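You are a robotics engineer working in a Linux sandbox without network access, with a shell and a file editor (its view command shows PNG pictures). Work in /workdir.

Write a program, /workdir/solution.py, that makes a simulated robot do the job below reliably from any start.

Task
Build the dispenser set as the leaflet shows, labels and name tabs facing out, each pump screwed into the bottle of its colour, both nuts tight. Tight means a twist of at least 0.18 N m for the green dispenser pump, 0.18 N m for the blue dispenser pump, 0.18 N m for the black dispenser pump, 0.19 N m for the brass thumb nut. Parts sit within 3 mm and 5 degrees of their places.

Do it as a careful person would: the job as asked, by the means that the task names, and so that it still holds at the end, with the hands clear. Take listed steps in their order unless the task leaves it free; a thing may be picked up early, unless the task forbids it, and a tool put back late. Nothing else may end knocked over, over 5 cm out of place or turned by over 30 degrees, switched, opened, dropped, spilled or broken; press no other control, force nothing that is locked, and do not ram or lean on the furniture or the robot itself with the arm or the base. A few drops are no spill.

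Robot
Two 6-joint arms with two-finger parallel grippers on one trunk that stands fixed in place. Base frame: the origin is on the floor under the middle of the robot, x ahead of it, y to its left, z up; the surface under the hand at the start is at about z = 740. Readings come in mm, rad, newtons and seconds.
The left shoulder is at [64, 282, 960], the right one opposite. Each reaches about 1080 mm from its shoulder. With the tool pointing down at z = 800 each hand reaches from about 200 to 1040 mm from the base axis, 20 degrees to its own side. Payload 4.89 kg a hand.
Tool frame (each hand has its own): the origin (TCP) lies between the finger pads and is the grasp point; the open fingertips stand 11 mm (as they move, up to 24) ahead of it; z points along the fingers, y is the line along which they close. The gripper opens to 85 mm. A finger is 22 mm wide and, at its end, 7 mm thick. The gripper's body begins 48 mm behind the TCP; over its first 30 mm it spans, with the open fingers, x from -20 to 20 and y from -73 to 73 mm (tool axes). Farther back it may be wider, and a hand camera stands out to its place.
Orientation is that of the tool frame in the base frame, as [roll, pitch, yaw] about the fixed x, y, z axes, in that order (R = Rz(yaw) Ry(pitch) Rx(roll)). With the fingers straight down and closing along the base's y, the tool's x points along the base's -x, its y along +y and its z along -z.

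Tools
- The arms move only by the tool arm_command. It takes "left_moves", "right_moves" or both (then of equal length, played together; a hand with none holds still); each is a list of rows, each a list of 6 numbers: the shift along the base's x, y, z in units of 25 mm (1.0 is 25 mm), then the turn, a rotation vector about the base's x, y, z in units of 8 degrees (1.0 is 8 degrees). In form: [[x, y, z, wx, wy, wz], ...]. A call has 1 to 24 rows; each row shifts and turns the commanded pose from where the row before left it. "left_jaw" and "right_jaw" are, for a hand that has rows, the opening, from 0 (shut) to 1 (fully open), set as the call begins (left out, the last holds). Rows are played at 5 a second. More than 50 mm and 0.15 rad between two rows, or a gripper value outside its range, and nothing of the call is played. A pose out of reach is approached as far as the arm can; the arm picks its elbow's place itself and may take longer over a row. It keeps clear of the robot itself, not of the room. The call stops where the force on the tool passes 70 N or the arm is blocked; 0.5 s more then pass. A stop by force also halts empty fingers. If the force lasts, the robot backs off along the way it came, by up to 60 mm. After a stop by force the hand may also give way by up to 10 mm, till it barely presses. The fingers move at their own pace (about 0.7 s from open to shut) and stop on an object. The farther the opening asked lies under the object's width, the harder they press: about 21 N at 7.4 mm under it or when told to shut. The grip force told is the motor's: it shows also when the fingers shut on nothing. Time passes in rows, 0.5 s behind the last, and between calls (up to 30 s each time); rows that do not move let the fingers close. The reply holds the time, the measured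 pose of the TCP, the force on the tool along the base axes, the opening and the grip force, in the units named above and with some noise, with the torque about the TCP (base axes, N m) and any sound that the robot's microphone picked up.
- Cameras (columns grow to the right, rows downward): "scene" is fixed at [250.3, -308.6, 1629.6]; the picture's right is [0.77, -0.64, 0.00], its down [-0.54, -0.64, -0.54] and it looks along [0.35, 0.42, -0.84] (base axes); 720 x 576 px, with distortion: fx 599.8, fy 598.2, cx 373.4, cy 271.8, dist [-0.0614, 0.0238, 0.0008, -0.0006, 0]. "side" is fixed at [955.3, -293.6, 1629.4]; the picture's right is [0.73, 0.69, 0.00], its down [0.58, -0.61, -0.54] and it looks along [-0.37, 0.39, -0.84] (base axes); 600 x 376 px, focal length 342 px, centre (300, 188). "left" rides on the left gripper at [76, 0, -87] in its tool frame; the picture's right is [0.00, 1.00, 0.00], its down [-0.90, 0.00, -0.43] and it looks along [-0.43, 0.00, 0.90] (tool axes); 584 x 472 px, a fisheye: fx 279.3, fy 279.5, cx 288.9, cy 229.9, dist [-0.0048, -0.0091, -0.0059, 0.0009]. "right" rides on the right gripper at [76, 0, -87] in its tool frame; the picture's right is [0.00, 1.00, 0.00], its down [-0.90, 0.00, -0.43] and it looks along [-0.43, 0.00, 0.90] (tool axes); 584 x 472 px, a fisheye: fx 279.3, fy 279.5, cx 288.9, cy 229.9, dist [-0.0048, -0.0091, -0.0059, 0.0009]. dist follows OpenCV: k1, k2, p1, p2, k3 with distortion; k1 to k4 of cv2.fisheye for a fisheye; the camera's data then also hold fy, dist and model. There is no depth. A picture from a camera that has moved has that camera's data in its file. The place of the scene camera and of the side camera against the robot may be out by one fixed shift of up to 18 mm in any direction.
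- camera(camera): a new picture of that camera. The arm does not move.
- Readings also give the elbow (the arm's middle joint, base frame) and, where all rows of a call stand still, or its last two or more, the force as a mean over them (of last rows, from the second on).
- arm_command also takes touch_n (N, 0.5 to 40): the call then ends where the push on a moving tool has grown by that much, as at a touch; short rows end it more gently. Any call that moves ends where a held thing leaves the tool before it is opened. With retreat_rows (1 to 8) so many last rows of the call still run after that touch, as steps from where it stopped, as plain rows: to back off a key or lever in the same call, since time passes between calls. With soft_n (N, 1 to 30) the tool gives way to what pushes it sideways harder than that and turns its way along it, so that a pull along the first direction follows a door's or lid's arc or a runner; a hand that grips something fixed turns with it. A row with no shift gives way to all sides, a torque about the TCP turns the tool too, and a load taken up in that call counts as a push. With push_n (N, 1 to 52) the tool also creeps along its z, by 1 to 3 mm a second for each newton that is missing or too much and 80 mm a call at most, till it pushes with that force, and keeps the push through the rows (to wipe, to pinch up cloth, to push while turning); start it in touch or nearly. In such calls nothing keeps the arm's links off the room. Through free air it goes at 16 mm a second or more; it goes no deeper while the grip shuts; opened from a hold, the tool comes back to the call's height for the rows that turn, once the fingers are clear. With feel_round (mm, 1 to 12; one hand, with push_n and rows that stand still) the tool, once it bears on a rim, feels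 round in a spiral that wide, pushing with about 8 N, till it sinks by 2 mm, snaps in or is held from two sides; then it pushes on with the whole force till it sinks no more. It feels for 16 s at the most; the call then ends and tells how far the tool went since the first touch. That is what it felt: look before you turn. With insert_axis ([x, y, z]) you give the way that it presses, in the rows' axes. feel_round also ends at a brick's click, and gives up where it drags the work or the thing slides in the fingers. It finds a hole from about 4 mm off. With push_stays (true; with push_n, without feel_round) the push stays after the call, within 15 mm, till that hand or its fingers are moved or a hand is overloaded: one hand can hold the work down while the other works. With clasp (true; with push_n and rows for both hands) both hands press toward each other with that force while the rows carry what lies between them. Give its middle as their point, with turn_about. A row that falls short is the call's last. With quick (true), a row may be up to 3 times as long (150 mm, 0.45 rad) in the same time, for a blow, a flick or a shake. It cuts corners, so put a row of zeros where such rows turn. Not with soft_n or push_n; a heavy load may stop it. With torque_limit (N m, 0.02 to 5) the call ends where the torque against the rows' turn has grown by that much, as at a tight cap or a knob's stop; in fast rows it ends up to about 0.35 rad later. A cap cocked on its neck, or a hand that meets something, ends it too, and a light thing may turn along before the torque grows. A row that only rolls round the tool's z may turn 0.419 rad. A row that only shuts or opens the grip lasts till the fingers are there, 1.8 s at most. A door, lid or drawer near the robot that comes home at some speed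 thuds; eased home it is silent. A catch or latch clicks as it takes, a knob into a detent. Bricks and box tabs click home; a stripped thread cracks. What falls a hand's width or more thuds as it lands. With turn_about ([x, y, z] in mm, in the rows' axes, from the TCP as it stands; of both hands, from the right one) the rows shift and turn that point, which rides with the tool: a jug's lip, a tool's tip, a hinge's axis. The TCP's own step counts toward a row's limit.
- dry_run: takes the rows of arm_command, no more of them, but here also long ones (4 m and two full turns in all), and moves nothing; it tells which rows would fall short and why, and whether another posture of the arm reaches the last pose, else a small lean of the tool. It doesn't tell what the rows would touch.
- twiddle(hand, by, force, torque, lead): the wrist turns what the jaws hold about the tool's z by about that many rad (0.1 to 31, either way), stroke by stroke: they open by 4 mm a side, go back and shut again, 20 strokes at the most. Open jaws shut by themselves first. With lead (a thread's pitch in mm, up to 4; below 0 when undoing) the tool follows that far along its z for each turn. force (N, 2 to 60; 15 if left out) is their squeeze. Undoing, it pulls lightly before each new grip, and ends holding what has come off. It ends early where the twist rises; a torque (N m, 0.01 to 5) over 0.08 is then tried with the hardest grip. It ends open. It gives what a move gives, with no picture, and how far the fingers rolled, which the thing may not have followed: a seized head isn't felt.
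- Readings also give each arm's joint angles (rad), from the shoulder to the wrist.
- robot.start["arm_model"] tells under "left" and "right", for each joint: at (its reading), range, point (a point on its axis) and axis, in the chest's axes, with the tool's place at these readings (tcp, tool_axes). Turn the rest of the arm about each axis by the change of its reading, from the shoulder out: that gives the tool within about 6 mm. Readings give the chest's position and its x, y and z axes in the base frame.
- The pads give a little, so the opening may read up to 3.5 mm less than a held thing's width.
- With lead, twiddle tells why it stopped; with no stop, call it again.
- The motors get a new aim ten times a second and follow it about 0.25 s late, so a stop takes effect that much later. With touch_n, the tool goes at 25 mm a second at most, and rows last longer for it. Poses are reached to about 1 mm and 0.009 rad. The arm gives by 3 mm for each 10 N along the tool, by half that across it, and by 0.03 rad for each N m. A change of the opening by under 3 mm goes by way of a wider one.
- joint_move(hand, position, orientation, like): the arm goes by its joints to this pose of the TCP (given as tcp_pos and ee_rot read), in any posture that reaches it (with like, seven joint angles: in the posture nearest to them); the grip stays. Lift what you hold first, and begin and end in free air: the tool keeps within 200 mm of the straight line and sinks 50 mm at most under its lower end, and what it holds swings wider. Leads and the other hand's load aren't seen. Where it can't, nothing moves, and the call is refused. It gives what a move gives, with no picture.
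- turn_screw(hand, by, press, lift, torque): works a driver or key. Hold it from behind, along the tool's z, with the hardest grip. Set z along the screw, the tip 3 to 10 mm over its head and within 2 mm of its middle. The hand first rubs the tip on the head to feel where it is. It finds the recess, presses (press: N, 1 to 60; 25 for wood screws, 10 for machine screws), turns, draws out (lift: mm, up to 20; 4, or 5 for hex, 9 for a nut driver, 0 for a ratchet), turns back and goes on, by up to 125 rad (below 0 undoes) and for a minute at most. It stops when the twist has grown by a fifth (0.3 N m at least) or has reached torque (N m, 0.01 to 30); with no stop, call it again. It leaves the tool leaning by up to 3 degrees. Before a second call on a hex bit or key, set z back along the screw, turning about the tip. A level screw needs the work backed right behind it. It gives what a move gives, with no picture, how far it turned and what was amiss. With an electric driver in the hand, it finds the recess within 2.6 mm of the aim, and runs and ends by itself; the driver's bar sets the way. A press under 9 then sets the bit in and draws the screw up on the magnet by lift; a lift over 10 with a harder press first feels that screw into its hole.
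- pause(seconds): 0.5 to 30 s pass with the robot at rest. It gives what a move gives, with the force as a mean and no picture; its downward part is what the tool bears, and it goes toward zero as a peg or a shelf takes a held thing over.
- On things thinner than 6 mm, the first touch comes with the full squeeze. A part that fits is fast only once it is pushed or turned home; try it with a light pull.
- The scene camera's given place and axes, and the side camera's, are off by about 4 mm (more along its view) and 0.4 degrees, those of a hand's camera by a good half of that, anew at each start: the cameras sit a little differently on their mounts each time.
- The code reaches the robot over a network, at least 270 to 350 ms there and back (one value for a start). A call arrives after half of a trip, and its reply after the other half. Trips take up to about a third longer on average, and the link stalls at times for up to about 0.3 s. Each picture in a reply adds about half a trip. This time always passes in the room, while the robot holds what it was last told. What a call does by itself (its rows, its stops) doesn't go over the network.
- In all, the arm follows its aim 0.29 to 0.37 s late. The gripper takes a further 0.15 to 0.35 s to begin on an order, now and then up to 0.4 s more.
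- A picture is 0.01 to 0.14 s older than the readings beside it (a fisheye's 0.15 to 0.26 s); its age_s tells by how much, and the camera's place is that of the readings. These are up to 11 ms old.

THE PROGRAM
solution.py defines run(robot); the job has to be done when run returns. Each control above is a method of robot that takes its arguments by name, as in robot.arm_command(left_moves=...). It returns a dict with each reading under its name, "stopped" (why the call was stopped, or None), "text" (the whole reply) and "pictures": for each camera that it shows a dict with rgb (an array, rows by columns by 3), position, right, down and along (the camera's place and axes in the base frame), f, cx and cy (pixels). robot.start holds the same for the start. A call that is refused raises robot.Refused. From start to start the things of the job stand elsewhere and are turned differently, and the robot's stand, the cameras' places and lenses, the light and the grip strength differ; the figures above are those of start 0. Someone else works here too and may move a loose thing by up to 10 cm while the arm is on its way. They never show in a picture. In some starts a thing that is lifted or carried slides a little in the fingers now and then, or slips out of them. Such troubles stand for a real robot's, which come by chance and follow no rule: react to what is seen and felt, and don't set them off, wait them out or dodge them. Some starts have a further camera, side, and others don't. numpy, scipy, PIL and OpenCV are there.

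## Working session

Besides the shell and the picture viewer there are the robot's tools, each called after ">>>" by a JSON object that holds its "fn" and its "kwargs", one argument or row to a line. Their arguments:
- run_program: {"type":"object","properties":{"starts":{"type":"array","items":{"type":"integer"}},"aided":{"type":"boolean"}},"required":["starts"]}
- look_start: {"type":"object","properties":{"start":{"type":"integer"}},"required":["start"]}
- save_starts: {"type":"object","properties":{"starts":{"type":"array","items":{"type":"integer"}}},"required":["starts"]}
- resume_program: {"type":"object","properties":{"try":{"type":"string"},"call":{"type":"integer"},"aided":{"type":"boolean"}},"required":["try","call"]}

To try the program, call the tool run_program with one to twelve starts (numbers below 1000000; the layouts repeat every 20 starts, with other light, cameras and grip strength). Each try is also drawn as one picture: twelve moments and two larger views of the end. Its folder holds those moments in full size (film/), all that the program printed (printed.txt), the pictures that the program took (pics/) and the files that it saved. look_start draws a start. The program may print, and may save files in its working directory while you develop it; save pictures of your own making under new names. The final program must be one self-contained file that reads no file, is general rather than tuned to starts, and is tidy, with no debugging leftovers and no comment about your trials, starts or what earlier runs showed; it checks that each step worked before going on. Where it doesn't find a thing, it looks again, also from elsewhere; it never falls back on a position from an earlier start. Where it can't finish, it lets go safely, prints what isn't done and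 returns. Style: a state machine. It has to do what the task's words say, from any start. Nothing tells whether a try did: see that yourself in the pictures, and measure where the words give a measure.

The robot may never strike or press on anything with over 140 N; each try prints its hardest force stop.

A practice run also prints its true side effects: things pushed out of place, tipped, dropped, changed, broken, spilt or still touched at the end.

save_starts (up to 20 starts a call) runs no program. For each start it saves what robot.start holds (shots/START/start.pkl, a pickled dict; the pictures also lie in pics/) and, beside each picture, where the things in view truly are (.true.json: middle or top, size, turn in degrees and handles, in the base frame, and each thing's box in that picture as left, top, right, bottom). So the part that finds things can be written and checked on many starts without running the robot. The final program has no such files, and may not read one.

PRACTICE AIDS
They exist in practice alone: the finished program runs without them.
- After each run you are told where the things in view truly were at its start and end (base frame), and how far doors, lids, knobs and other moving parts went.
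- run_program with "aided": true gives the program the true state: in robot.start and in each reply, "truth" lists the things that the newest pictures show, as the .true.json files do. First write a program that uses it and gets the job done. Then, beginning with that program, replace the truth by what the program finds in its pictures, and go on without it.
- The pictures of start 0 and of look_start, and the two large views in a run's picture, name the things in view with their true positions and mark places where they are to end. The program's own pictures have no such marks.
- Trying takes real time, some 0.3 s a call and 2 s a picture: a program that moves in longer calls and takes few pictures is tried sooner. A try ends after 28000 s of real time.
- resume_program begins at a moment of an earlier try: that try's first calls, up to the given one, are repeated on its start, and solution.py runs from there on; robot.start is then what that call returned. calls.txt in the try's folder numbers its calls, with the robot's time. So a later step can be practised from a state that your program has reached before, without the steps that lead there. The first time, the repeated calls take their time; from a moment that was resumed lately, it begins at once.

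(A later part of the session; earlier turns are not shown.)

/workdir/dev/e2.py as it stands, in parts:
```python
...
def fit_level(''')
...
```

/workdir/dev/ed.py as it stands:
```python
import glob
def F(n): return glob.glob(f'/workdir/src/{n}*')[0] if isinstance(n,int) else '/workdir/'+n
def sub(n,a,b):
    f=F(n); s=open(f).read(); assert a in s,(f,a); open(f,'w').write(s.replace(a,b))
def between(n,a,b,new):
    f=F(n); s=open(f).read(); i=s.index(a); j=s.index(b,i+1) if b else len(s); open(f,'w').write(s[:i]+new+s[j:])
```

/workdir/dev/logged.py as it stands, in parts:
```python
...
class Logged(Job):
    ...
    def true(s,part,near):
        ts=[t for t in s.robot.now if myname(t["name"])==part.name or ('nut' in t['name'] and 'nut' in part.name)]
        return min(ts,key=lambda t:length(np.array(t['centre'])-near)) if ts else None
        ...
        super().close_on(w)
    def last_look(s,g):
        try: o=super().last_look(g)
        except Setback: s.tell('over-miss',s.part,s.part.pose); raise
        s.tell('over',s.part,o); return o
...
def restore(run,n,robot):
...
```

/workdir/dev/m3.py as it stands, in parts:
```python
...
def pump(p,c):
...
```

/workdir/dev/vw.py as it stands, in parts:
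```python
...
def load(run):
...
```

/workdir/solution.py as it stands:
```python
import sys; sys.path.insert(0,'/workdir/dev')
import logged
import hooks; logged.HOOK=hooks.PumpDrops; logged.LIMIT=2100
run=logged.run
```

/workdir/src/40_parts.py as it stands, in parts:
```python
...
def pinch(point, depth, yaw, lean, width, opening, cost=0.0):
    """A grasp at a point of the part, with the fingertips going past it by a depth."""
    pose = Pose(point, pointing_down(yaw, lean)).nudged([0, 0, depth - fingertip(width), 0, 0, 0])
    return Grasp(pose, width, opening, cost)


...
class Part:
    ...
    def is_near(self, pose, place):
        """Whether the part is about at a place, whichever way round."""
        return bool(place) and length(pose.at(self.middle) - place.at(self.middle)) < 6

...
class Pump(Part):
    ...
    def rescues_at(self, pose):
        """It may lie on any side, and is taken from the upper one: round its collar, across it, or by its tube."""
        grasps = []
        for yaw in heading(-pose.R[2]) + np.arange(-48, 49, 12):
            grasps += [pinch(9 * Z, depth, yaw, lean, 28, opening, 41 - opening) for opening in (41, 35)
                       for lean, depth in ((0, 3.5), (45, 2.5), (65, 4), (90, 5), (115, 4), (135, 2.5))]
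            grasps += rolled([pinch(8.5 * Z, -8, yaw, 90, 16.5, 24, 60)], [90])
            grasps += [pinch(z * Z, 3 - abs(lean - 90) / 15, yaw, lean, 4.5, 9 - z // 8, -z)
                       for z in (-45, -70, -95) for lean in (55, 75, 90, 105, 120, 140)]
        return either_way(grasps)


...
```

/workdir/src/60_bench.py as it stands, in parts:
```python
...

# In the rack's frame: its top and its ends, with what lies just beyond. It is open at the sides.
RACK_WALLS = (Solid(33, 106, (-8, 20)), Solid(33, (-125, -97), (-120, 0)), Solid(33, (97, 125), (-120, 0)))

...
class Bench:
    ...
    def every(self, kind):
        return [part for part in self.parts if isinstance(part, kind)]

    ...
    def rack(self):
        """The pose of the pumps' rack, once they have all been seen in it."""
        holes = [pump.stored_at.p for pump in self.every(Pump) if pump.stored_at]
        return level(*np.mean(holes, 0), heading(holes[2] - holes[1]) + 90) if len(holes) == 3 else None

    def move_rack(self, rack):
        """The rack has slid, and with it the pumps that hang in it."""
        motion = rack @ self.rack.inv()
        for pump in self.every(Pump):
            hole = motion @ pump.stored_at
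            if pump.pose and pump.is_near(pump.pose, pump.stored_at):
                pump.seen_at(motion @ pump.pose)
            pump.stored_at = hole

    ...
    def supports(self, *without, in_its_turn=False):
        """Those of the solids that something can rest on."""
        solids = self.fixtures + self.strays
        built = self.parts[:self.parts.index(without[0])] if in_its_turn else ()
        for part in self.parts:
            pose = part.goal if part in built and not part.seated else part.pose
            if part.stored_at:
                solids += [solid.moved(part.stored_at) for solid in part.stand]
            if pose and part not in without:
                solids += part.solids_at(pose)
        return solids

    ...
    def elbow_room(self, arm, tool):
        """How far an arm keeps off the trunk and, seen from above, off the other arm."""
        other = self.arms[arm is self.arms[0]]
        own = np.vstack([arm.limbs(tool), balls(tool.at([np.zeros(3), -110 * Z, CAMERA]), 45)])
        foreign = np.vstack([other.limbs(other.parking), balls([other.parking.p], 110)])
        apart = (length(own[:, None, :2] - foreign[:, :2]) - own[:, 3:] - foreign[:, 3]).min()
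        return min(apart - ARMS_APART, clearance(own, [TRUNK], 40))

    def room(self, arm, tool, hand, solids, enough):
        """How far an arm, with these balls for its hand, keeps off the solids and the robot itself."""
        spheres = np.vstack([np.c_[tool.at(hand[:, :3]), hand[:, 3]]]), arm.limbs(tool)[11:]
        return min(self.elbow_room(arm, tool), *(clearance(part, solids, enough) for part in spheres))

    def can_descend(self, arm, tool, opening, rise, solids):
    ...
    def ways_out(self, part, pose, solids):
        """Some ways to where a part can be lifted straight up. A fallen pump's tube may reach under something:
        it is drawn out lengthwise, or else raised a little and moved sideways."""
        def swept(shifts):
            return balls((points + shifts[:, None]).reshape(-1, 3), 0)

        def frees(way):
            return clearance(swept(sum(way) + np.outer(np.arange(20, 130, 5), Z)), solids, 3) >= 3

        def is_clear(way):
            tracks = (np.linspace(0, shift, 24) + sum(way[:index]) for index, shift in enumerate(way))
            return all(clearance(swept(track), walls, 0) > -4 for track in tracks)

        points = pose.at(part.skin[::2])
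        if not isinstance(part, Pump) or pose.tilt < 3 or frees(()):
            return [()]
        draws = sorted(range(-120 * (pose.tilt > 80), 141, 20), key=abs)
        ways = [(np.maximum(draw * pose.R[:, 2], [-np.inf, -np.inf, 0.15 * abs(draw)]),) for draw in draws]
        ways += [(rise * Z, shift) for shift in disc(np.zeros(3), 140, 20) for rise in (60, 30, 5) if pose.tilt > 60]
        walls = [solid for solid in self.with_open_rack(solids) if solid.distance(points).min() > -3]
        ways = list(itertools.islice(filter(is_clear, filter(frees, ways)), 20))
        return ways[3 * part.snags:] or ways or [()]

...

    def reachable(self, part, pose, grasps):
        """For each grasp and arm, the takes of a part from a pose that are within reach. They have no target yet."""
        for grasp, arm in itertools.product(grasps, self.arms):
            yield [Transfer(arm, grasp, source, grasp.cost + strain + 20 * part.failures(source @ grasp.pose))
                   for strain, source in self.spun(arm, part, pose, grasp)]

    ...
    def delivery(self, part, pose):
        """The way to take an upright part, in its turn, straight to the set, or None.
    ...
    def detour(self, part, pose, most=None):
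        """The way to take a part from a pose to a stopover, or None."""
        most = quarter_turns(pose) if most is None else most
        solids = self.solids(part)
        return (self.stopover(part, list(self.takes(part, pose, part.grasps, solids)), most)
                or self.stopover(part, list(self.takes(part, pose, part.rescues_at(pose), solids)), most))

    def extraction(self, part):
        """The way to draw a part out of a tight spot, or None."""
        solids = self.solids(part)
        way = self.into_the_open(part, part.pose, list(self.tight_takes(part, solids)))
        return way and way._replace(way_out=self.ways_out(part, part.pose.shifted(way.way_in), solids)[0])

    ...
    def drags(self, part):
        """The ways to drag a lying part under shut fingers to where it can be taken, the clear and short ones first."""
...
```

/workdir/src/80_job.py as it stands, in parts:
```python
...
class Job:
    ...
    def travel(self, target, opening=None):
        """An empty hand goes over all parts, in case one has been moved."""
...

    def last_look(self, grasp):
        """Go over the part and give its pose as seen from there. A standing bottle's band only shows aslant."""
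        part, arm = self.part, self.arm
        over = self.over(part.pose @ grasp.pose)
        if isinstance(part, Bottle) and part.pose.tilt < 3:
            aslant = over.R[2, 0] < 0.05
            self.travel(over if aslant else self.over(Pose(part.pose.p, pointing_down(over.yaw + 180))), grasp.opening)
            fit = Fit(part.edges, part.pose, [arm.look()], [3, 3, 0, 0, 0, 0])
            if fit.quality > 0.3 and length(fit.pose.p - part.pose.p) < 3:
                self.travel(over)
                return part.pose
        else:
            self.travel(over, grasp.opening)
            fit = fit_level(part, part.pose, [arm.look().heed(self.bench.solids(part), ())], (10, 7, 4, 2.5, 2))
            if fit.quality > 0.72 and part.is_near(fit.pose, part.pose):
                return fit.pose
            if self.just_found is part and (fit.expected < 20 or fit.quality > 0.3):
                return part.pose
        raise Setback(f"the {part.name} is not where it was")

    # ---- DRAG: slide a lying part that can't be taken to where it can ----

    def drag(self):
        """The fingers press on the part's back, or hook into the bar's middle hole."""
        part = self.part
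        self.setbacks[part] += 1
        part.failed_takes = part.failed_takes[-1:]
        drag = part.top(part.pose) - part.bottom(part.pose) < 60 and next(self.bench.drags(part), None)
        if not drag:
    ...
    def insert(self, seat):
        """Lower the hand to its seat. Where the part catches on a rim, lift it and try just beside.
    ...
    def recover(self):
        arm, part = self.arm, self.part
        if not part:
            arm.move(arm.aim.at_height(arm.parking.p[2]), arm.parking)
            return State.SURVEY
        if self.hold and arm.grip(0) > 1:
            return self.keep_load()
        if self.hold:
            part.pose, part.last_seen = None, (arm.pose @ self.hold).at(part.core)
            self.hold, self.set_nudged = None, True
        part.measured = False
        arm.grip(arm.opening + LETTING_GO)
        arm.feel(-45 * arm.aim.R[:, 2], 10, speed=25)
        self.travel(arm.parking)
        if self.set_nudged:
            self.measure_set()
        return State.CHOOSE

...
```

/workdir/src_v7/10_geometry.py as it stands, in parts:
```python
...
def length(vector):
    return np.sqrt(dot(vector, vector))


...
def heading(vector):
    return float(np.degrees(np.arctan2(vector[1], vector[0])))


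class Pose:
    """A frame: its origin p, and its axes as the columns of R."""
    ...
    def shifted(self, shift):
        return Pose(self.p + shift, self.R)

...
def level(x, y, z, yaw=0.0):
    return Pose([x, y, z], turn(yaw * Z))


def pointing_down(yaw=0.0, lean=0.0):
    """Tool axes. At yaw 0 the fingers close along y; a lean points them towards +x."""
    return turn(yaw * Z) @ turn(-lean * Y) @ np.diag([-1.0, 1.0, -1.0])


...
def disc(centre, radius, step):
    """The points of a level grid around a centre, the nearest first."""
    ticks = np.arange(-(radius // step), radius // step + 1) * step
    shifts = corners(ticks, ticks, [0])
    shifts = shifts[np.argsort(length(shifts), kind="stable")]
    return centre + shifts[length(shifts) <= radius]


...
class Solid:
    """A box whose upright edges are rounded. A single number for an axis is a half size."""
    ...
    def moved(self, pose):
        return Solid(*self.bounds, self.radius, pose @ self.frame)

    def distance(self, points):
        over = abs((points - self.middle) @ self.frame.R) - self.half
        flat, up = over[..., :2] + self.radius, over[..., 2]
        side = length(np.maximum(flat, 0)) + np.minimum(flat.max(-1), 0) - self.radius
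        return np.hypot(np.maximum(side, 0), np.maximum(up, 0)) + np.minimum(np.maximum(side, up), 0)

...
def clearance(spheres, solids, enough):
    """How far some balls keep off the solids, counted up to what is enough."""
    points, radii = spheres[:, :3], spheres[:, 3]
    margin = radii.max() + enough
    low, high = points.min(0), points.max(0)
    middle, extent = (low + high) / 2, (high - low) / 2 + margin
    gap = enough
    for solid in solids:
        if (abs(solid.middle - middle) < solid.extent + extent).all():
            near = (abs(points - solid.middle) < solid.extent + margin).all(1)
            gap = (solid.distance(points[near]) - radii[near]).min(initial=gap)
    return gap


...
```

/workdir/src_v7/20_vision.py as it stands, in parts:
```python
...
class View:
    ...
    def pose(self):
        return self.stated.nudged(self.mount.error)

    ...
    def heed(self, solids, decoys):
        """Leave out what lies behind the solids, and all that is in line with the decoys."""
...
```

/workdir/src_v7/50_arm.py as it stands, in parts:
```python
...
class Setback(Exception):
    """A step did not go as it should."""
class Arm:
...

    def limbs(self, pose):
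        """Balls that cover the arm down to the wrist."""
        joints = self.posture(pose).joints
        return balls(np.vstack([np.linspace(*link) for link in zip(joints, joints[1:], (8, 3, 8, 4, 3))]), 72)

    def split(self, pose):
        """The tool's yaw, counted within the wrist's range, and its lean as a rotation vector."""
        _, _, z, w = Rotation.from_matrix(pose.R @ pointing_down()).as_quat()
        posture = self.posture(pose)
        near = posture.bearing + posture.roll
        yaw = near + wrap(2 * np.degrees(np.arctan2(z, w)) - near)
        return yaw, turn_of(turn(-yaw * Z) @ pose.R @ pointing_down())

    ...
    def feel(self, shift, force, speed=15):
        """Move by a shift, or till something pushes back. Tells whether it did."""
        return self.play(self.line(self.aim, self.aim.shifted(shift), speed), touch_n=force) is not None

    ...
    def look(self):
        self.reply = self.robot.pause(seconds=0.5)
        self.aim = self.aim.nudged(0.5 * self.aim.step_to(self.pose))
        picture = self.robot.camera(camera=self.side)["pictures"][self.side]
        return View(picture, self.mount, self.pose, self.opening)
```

View /workdir/v/a.png

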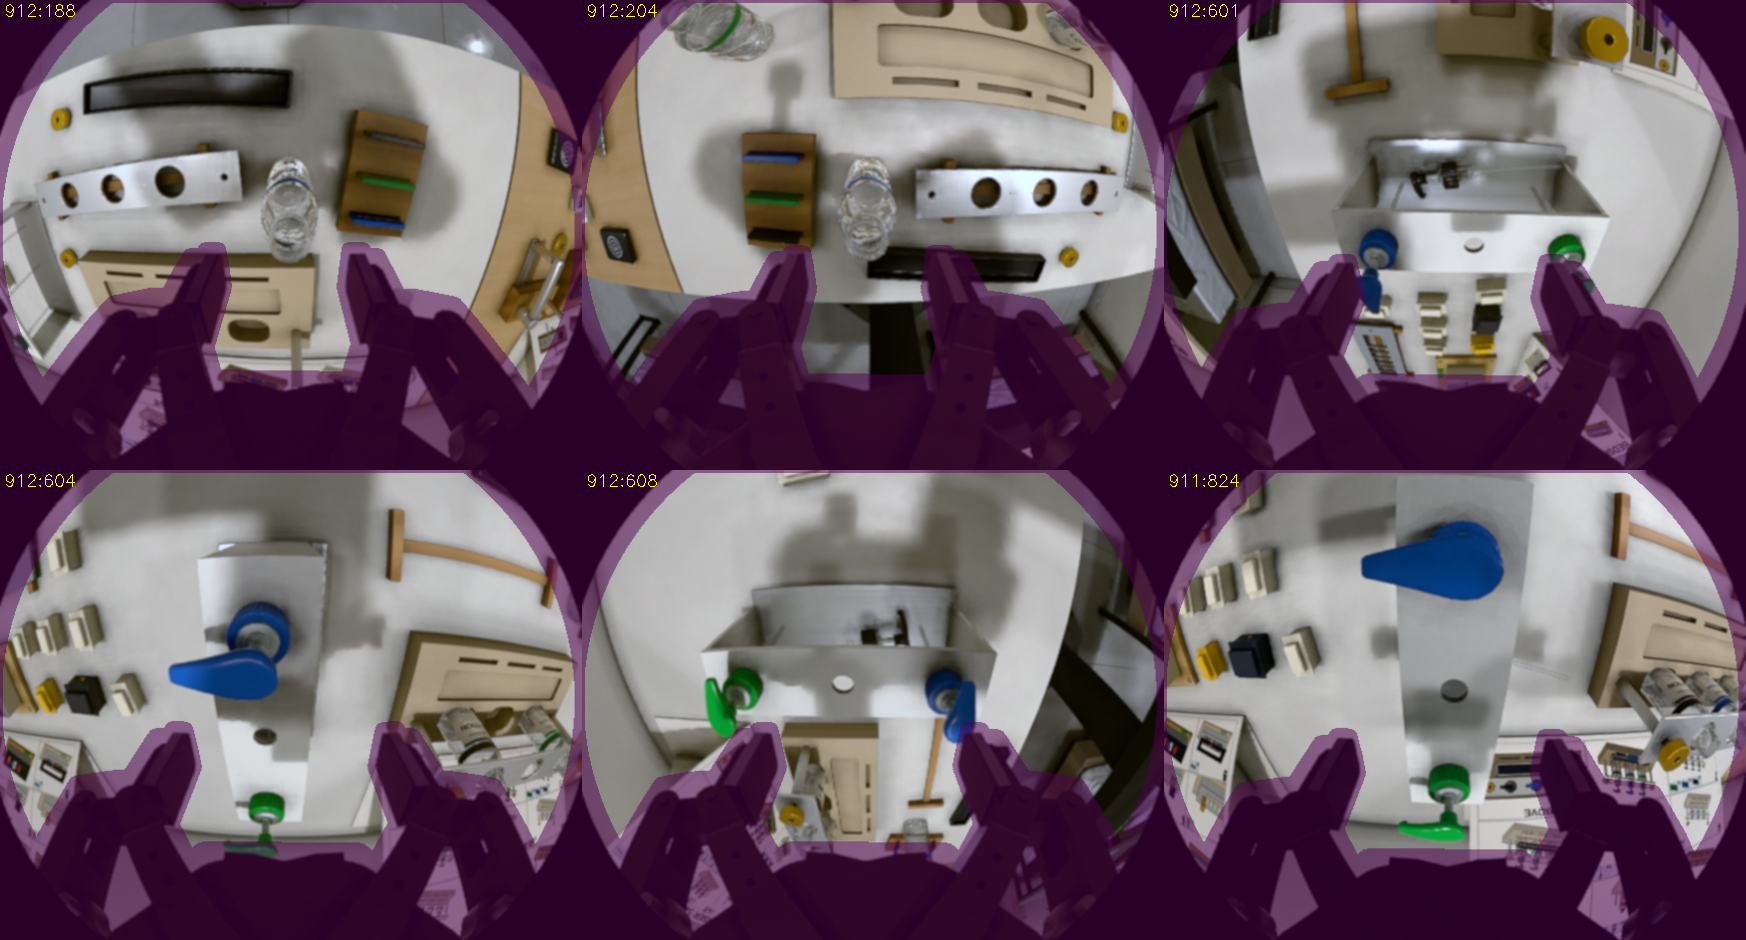

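```bash
cd /workdir; grep -n -A12 "def rack_edges" src/30_shapes.py; grep -n "stand\b\|RACK_WALLS\|with_open_rack" src/*.py; python3 -c "
import json,glob
for f in glob.glob('shots/12/pics/*.true.json')+glob.glob('shots/12/*.true.json'):
    for t in json.load(open(f)) if isinstance(json.load(open(f)),list) else json.load(open(f)).get('things',[]):
        if 'rack' in t['name']: print(t)
"; grep -n -A22 "def heed" src/20_vision.py
```

```text
95:def rack_edges(spacing):
96-    """The pumps' rack has its frame in its middle hole, with y along the row."""
97-    edges = slab(rectangle(28, 105.5, spacing), -4, 0, "steel")
98-    for y in (-70, 0, 70):
99-        edges += rim(circle(7.3, 12), y * Y, "steel")
100-    return edges + slab(rectangle(45, 105.5, spacing), -115, -111, "steel")
101-
102-
src/10_geometry.py:195:    """How far the fingertips stand ahead of the TCP."""
src/40_parts.py:33:    stand    the shape of what it is stored in
src/40_parts.py:51:    stand = ()
src/40_parts.py:92:        """Keep where it has been seen. Till it is first taken, its stand is with it."""
src/40_parts.py:196:    stand = (Solid((-107, -95), 32, (-24, 0)), Solid((95, 107), 32, (-24, 0)), Solid(100, 5, (-24, -10)))
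src/40_parts.py:261:    stand = (Solid(29, 36, (-115, 0)), Solid(45, 36, (-115, -111)))
src/40_parts.py:310:    stand = (Solid(36, 20, (-5, 9)),)
src/40_parts.py:330:        in_its_stand = abs(self.bottom(pose) - self.table - self.heights[0]) < 2
src/40_parts.py:331:        return self.sunken_edges if in_its_stand and pose.tilt < 20 else super().edges_at(pose)
src/50_arm.py:179:        """Set the fingers and wait till they stand."""
src/60_bench.py:30:RACK_WALLS = (Solid(33, 106, (-8, 20)), Solid(33, (-125, -97), (-120, 0)), Solid(33, (97, 125), (-120, 0)))
src/60_bench.py:124:                solids += [solid.moved(part.stored_at) for solid in part.stand]
src/60_bench.py:225:        walls = [solid for solid in self.with_open_rack(solids) if solid.distance(points).min() > -3]
src/60_bench.py:229:    def with_open_rack(self, solids):
src/60_bench.py:230:        others = [solid for solid in solids if not np.array_equal(solid.bounds, Pump.stand[0].bounds)]
src/60_bench.py:231:        return others + [wall.moved(self.rack) for wall in RACK_WALLS] if self.rack else solids
src/80_job.py:195:        """Black has the most look-alikes, so it comes last: parts that share a stand are sought near each other."""
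src/80_job.py:200:                if part.stand and type(mate) is type(part) and mate.measured and mate.stored_at:
83:    def heed(self, solids, decoys):
84-        """Leave out what lies behind the solids, and all that is in line with the decoys."""
85-        flat = (np.dstack(np.indices(self.sight.shape)[::-1, 1::3, 1::3]) - self.centre) / self.focal
86-        rays = np.dstack([unit(flat) * np.sin(length(flat))[..., None], np.cos(length(flat))]) @ self.pose.R.T
87-        sight = np.min([solid.far_side(self.pose.p, rays) for solid in solids], 0)
88-        for solid in decoys:
89-            sight[cv2.dilate(np.isfinite(solid.far_side(self.pose.p, rays)).astype(np.uint8), None) > 0] = 0
90-        sight = cv2.resize(sight.astype(np.float32), self.sight.shape[::-1], interpolation=cv2.INTER_NEAREST)
91-        self.sight = np.minimum(self.sight, sight)
92-        return self
93-
94-    def project(self, points):
95-        pose = self.pose
96-        local = (points - pose.p) @ pose.R
97-        radius = np.hypot(local[..., 0], local[..., 1]) + 1e-9
98-        angle = np.minimum(np.arctan2(radius, local[..., 2]), 1.5)
99-        bent = angle * np.polyval([*self.dist[::-1], 1], angle * angle)
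100-        return local[..., :2] * (bent / radius)[..., None] * self.focal + self.centre
101-
102-    def sees(self, points, pixels):
103-        return sample(self.sight, pixels, cv2.INTER_NEAREST) > length(points - self.pose.p)
104-
105-    def shows(self, points, detail):
```

```bash
cd /workdir; export OMP_NUM_THREADS=1 OPENBLAS_NUM_THREADS=1; python3 - <<'E'
import sys; sys.path.insert(0,'dev')
from ed import *
sub(60,'''# In the rack's frame: its top and its ends, with what lies just beyond. It is open at the sides.
''','''# In the rack's frame: its top, floor and ends, for it is open at the sides; and what a tube must not pass through.
RACK = (Solid(29, 106, (-8, 0)), Solid(45, 106, (-115, -111)),
        Solid(29, (-106, -100), (-115, 0)), Solid(29, (100, 106), (-115, 0)))
''')
between(60,'        holes = [pump.stored_at.p','    def move_rack','''        holes = np.array([pump.stored_at.p for pump in self.every(Pump) if pump.stored_at])
        if len(holes) < 3 or abs(np.sort(length(holes - holes.mean(0))) - (0, 70, 70)).max() > 6:
            return None
        return level(*holes.mean(0), heading(holes[2] - holes[1]) + 90)

''')
sub(60,'''        solids = self.fixtures + self.strays
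''','''        rack = self.rack
        solids = self.fixtures + self.strays + [solid.moved(rack) for solid in RACK if rack]
''')
sub(60,'''            if part.stored_at:
                solids +=''','''            if part.stored_at and not (rack and isinstance(part, Pump)):
                solids +=''')
between(60,'        draws = sorted(range(-120','    def reachable','''        lies, rack = pose.tilt > 60, self.rack
        draws = sorted(range(-120 * (pose.tilt > 80), 141, 20), key=abs)
        ways = [(9 * lies * Z, np.maximum(draw * pose.R[:, 2], [-np.inf, -np.inf, 0.15 * abs(draw)])) for draw in draws]
        ways += [(rise * Z, shift) for shift in disc(np.zeros(3), 140, 20) for rise in (60, 30, 9) if lies]
        walls = solids + [wall.moved(rack) for wall in RACK_WALLS if rack]
        walls = [wall for wall in walls if wall.distance(points).min() > -3]
        ways = list(itertools.islice(filter(is_clear, filter(frees, ways)), 20))
        return ways[3 * part.snags:] or ways or [()]

''')
sub(60,'''        spheres = np.vstack([np.c_[tool.at(hand[:, :3]), hand[:, 3]]]), arm.limbs(tool)[11:]
        return min(self.elbow_room(arm, tool), *(clearance(part, solids, enough) for part in spheres))
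''','''        hand, forearm = np.c_[tool.at(hand[:, :3]), hand[:, 3]], arm.limbs(tool)[11:]
        return min(self.elbow_room(arm, tool), clearance(hand, solids, enough), clearance(forearm, solids, enough))
''')
sub(40,'''            grasps += [pinch(z * Z, 3 - abs(lean - 90) / 15, yaw, lean, 4.5, 9 - z // 8, -z)
                       for z in (-45, -70, -95) for lean in (55, 75, 90, 105, 120, 140)]
''','''            grasps += [pinch(z * Z, depth - abs(lean - 90) / 15, yaw, lean, 4.5, 9 - z // 8, 24 - 2 * depth - z)
                       for z in (-45, -70, -95) for lean in (55, 75, 90, 105, 120, 140) for depth in (12, 7, 3)]
''')
between(80,'    def last_look','    # ---- DRAG','''    def last_look(self, grasp):
        """Go over the part and give its pose as seen from there. A standing bottle's band only shows aslant.

        What hardly shows from above is trusted to be where a second close look has just found it.
        """
        part, arm = self.part, self.arm
        over = self.over(part.pose @ grasp.pose)
        found_again = self.just_found is part and len(part.failed_takes) > 1
        if isinstance(part, Bottle) and part.pose.tilt < 3:
            aslant = over.R[2, 0] < 0.05
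            self.travel(over if aslant else self.over(Pose(part.pose.p, pointing_down(over.yaw + 180))), grasp.opening)
            fit = Fit(part.edges, part.pose, [arm.look()], [3, 3, 0, 0, 0, 0])
            if found_again or (fit.quality > 0.3 and length(fit.pose.p - part.pose.p) < 3):
                self.travel(over)
                return part.pose
        else:
            self.travel(over, grasp.opening)
            fit = fit_level(part, part.pose, [arm.look().heed(self.bench.solids(part), ())], (10, 7, 4, 2.5, 2))
            if fit.quality > 0.72 and part.is_near(fit.pose, part.pose):
                return fit.pose
            if found_again or (self.just_found is part and (fit.expected < 20 or fit.quality > 0.3)):
                return part.pose
        raise Setback(f"the {part.name} is not where it was")

''')
sub(80,'''        arm.feel(-45 * arm.aim.R[:, 2], 10, speed=25)
''','''        back = -45 * arm.aim.R[:, 2]
        arm.feel(back if self.bench.elbow_room(arm, arm.aim.shifted(back)) > 0 else back[2] * Z, 10, speed=25)
''')
E
cat > dev/tp.py <<'E'
import sys; sys.path.insert(0,'/workdir/dev')
from logged import *
def job(run,n):
    class R: start=pickle.load(open('/workdir/shots/9/start.pkl','rb'))
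    st,v=restore(run,n,R); j=Job.__new__(Job); vars(j).update(v); return j
for a in sys.argv[1:]:
    r,s,n=a.split(':'); j=job(f'{r}_start{s}',int(n)); B,p=j.bench,j.part; print(a,p.name,p.pose,'rack',B.rack)
    for name,f in (('delivery',lambda:B.delivery(p,p.pose)),('detour',lambda:B.detour(p,p.pose)),('extraction',lambda:B.extraction(p)),('drag',lambda:next(B.drags(p),None))):
        t0=time.time(); t=f()
        if t and name!='drag': print('  ',name,t.arm.side,'w',t.grasp.width,'c',t.grasp.cost,'tool',t.source@t.grasp.pose,'in',t.way_in,'out',t.way_out,'to',t.target,f'{time.time()-t0:.0f}s')
        else: print('  ',name,t and (t.arm.side,t.tool,t.shift),f'{time.time()-t0:.0f}s')
        if t: break
E
(python3 dev/tp.py 033:909:265 033:909:305 033:900:521 033:919:755 > /tmp/a.txt 2>&1 &  python3 dev/tp.py 033:912:608 033:911:828 > /tmp/b.txt 2>&1; wait); cat /tmp/a.txt /tmp/b.txt
```

```text
033:909:265 left nut [597.8, 283.6, 753.5] yaw 154.8 tilt 180.0 rack [548.6, -232.1, 854.5] yaw 93.1 tilt 0.0
   delivery None 0s
   detour right w 27 c 0 tool [590.0, 275.8, 765.5] yaw -135.2 tilt 135.0 in [0. 0. 0.] out () to [396.0, -129.4, 753.0] yaw 108.3 tilt 90.0 22s
033:909:305 left nut [398.0, -130.1, 752.8] yaw -90.3 tilt 90.0 rack [548.6, -232.1, 854.5] yaw 93.1 tilt 0.0
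   delivery None 0s
   detour right w 27 c 0 tool [373.5, -130.6, 767.4] yaw 177.2 tilt 134.9 in [0. 0. 0.] out () to [434.5, -99.4, 739.5] yaw -140.1 tilt 0.0 3s
033:900:521 blue pump [729.0, 27.4, 782.3] yaw 135.2 tilt 86.5 rack [723.6, -271.2, 854.9] yaw 89.1 tilt 0.0
   delivery None 0s
   detour right w 16.5 c 60 tool [723.9, 41.1, 811.9] yaw -44.1 tilt 155.8 in [0. 0. 0.] out (array([0., 0., 9.]), array([-13.5, -14.7,   3. ])) to [584.7, 151.6, 753.9] yaw 0.1 tilt 90.0 60s
033:919:755 blue pump [676.3, -9.9, 781.5] yaw 130.2 tilt 90.0 rack [710.6, -331.4, 854.6] yaw 92.1 tilt 0.0
   delivery None 0s
   detour left w 4.5 c 55 tool [641.9, -39.0, 798.2] yaw 40.2 tilt 180.0 in [0. 0. 0.] out (array([0., 0., 9.]), array([-15.28, -12.91,   3.  ])) to [552.2, -229.6, 753.6] yaw -89.9 tilt 90.0 83s
033:912:608 black pump [762.6, -313.3, 757.7] yaw -81.5 tilt 90.0 rack [772.5, -326.8, 854.5] yaw 89.1 tilt 0.0
   delivery None 0s
   detour None 4s
   extraction left w 16.5 c 60 tool [751.4, -296.0, 783.5] yaw -81.5 tilt 144.0 in [-4.34 29.07 40.45] out (array([ 0.,  0., 30.]), array([ 0., 40.,  0.])) to [607.1, 265.5, 753.5] yaw -90.0 tilt 90.0 72s
033:911:828 black pump [611.9, -287.1, 759.1] yaw -9.0 tilt 90.0 rack [590.4, -292.2, 854.2] yaw 87.5 tilt 0.0
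   delivery None 0s
   detour left w 4.5 c 63 tool [604.3, -234.6, 773.1] yaw 69.8 tilt 130.3 in [0. 0. 0.] out (array([ 0.,  0., 60.]), array([-40.,  80.,   0.])) to [524.9, 241.8, 753.2] yaw 180.0 tilt 90.0 73s
```

```bash
cd /workdir; export OMP_NUM_THREADS=1 OPENBLAS_NUM_THREADS=1; (python3 dev/mock.py 9 > /tmp/m9.txt 2>&1 &  python3 -m cProfile -s cumtime dev/tp.py 033:919:755 2>&1 | head -45 | cut -c1-150; wait); cat /tmp/m9.txt
```

```text
033:919:755 blue pump [676.3, -9.9, 781.5] yaw 130.2 tilt 90.0 rack [710.6, -331.4, 854.6] yaw 92.1 tilt 0.0
   delivery None 0s
   detour left w 4.5 c 55 tool [641.9, -39.0, 798.2] yaw 40.2 tilt 180.0 in [0. 0. 0.] out (array([0., 0., 9.]), array([-15.28, -12.91,   3.  ])) to [
         84611739 function calls (84592372 primitive calls) in 94.326 seconds

   Ordered by: cumulative time

   ncalls  tottime  percall  cumtime  percall filename:lineno(function)
    390/1    0.004    0.000   94.412   94.412 {built-in method builtins.exec}
        1    0.000    0.000   94.412   94.412 tp.py:1(<module>)
        1    0.000    0.000   93.715   93.715 tp.py:8(<lambda>)
      3/1    0.004    0.001   93.715   93.715 60_bench.py:340(detour)
7670/3031    0.029    0.000   89.889    0.030 {built-in method builtins.all}
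     1272    0.058    0.000   89.887    0.071 60_bench.py:242(takes)
     7097    0.068    0.000   89.228    0.013 60_bench.py:152(can_descend)
     6129    0.045    0.000   87.111    0.014 60_bench.py:246(with_ways_out)
    44539    0.147    0.000   85.096    0.002 60_bench.py:156(<genexpr>)
    38212    0.275    0.000   84.113    0.002 60_bench.py:147(room)
   114636    1.836    0.000   47.550    0.000 50_arm.py:103(limbs)
     2230    0.015    0.000   40.368    0.018 60_bench.py:268(can_put)
    38212    1.200    0.000   38.137    0.001 60_bench.py:139(elbow_room)
     2916    0.007    0.000   38.117    0.013 60_bench.py:251(<genexpr>)
   137644    5.549    0.000   35.414    0.000 50_arm.py:62(posture)
   115305   11.272    0.000   29.507    0.000 10_geometry.py:172(clearance)
      6/2    0.000    0.000   27.581   13.790 60_bench.py:315(stopover)
      9/3    0.000    0.000   24.210    8.070 60_bench.py:323(<genexpr>)
   412932    6.499    0.000   21.515    0.000 numeric.py:1556(cross)
  1239030    3.634    0.000   13.537    0.000 numeric.py:1482(moveaxis)
   580357    6.682    0.000   11.710    0.000 function_base.py:26(linspace)
  5597087   11.225    0.000   11.225    0.000 {method 'reduce' of 'numpy.ufunc' objects}
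  4422579    1.841    0.000    9.106    0.000 {method 'all' of 'numpy.ndarray' objects}
  2478060    5.238    0.000    8.266    0.000 numeric.py:1420(normalize_axis_tuple)
  4422579    1.194    0.000    7.265    0.000 _methods.py:66(_all)
    37774    0.133    0.000    6.370    0.000 50_arm.py:81(strain)
   230049    3.704    0.000    5.108    0.000 _index_tricks_impl.py:344(__getitem__)
   191837    0.433    0.000    4.893    0.000 10_geometry.py:133(balls)
   558361    0.832    0.000    4.355    0.000 10_geometry.py:38(length)
    14194    0.016    0.000    3.812    0.000 50_arm.py:91(reaches)
   558361    1.241    0.000    3.523    0.000 10_geometry.py:34(dot)
       25    0.001    0.000    3.505    0.140 60_bench.py:331(<genexpr>)
    23580    0.100    0.000    3.376    0.000 60_bench.py:204(spun)
       26    0.014    0.001    3.316    0.128 60_bench.py:271(transfer)
   105323    1.666    0.000    2.683    0.000 10_geometry.py:151(distance)
   338035    0.183    0.000    2.500    0.000 {method 'max' of 'numpy.ndarray' objects}
     7442    0.041    0.000    2.449    0.000 60_bench.py:236(reachable)
   SLOW PLACE black bottle 5
   SLOW PLACE blue bottle 4
   SLOW PLACE green bottle 4
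   SLOW PLACE locking bar 4
   SLOW PLACE left nut 7
   SLOW PLACE right nut 5
   SLOW PLACE green pump 7
The dispenser set is built.
9 bot:L2 bot:L2 bot:L2 bar:R0 nut:L0 nut:L0 pum:R0 pum:L0 pum:R0 tro:L0 tab:L15 tab:L15 tab:L15 403 3267 112 71s
```

```bash
cd /workdir; export OMP_NUM_THREADS=1 OPENBLAS_NUM_THREADS=1; python3 - <<'E'
import sys; sys.path.insert(0,'dev')
from ed import *
sub(50,'''    def limbs(self, pose):
''','''    @functools.lru_cache(maxsize=8)
    def limbs(self, pose):
''')
sub(10,'''    gap = enough
    for solid in solids:
        if (abs(solid.middle - middle) < solid.extent + extent).all():
            near = (abs(points - solid.middle) < solid.extent + margin).all(1)
            gap = (solid.distance(points[near]) - radii[near]).min(initial=gap)
    return gap
''','''    boxes = np.array([(solid.middle, solid.extent) for solid in solids]).reshape(-1, 2, 3)
    gap = enough
    for solid in itertools.compress(solids, (abs(boxes[:, 0] - middle) < boxes[:, 1] + extent).all(1)):
        near = (abs(points - solid.middle) < solid.extent + margin).all(1)
        if near.any():
            gap = (solid.distance(points[near]) - radii[near]).min(initial=gap)
    return gap
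''')
E
sed -n 55,75p src/10_geometry.py
(python3 dev/mock.py 9 11 14 > /tmp/m9.txt 2>&1 &  python3 dev/tp.py 033:919:755 2>&1 | cut -c1-250; python3 dev/mock.py 12 4; wait); cat /tmp/m9.txt
```

```text
        self.R = np.eye(3) if R is None else np.array(R, float)

    def __matmul__(self, other):
        return Pose(self.at(other.p), self.R @ other.R)

    def __repr__(self):
        x, y, z = self.p
        return f"[{x:.1f}, {y:.1f}, {z:.1f}] yaw {self.yaw:.1f} tilt {self.tilt:.1f}"

    def at(self, points):
        return np.asarray(points, float) @ self.R.T + self.p

    def inv(self):
        return Pose(-self.p @ self.R, self.R.T)

    def shifted(self, shift):
        return Pose(self.p + shift, self.R)

    def at_height(self, z):
        return Pose([self.p[0], self.p[1], z], self.R)

033:919:755 blue pump [676.3, -9.9, 781.5] yaw 130.2 tilt 90.0 rack [710.6, -331.4, 854.6] yaw 92.1 tilt 0.0
   delivery None 0s
   detour left w 4.5 c 55 tool [641.9, -39.0, 798.2] yaw 40.2 tilt 180.0 in [0. 0. 0.] out (array([0., 0., 9.]), array([-15.28, -12.91,   3.  ])) to [552.2, -229.6, 753.6] yaw -89.9 tilt 90.0 39s
   SLOW PLACE left nut 5
   SLOW PLACE right nut 4
   SLOW PLACE green pump 5
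The dispenser set is built.
12 bot:R10 bot:L14 bot:L2 bar:R0 nut:R14 nut:R0 pum:R0 pum:R12 pum:R22 tro:R0 tab:R15 tab:L15 tab:L15 410 3398 112 58s
   SLOW PLACE blue bottle 5
   SLOW PLACE green bottle 4
   SLOW PLACE locking bar 4
   SLOW PLACE left nut 4
   SLOW PLACE right nut 4
The dispenser set is built.
4 bot:L2 bot:L2 bot:L2 bar:R0 nut:L0 nut:R0 pum:L0 pum:L0 pum:L0 tro:L0 tab:L15 tab:L15 tab:L15 405 3217 112 57s
   SLOW PLACE black bottle 5
   SLOW PLACE locking bar 4
   SLOW PLACE left nut 6
   SLOW PLACE right nut 5
The dispenser set is built.
9 bot:L2 bot:L2 bot:L2 bar:R0 nut:L0 nut:L0 pum:R0 pum:L0 pum:R0 tro:L0 tab:L15 tab:L15 tab:L15 403 3267 112 62s
   SLOW PLACE black bottle 4
   SLOW PLACE locking bar 5
   SLOW PLACE left nut 5
   SLOW PLACE green pump 5
The dispenser set is built.
11 bot:R2 bot:L2 bot:R2 bar:L0 nut:R0 nut:L0 pum:R0 pum:R0 pum:R0 tro:L0 tab:L15 tab:L15 tab:L15 410 3337 112 60s
   SLOW PLACE black bottle 5
   SLOW PLACE blue bottle 6
   SLOW PLACE green bottle 5
   SLOW PLACE locking bar 5
   SLOW PLACE right nut 7
The dispenser set is built.
14 bot:L2 bot:L2 bot:L2 bar:L0 nut:R7 nut:R0 pum:R0 pum:R0 pum:R0 tro:L0 tab:R15 tab:L15 tab:L15 403 3219 112 56s
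```

```bash
cd /workdir; awk 'length>120' src/*.py; dev/build; cp solution.py sol_034.py; cp -r src src_v8; python3 -m pyflakes solution.py 2>&1 | head
```

```text
python3.13: No module named pyflakes
```

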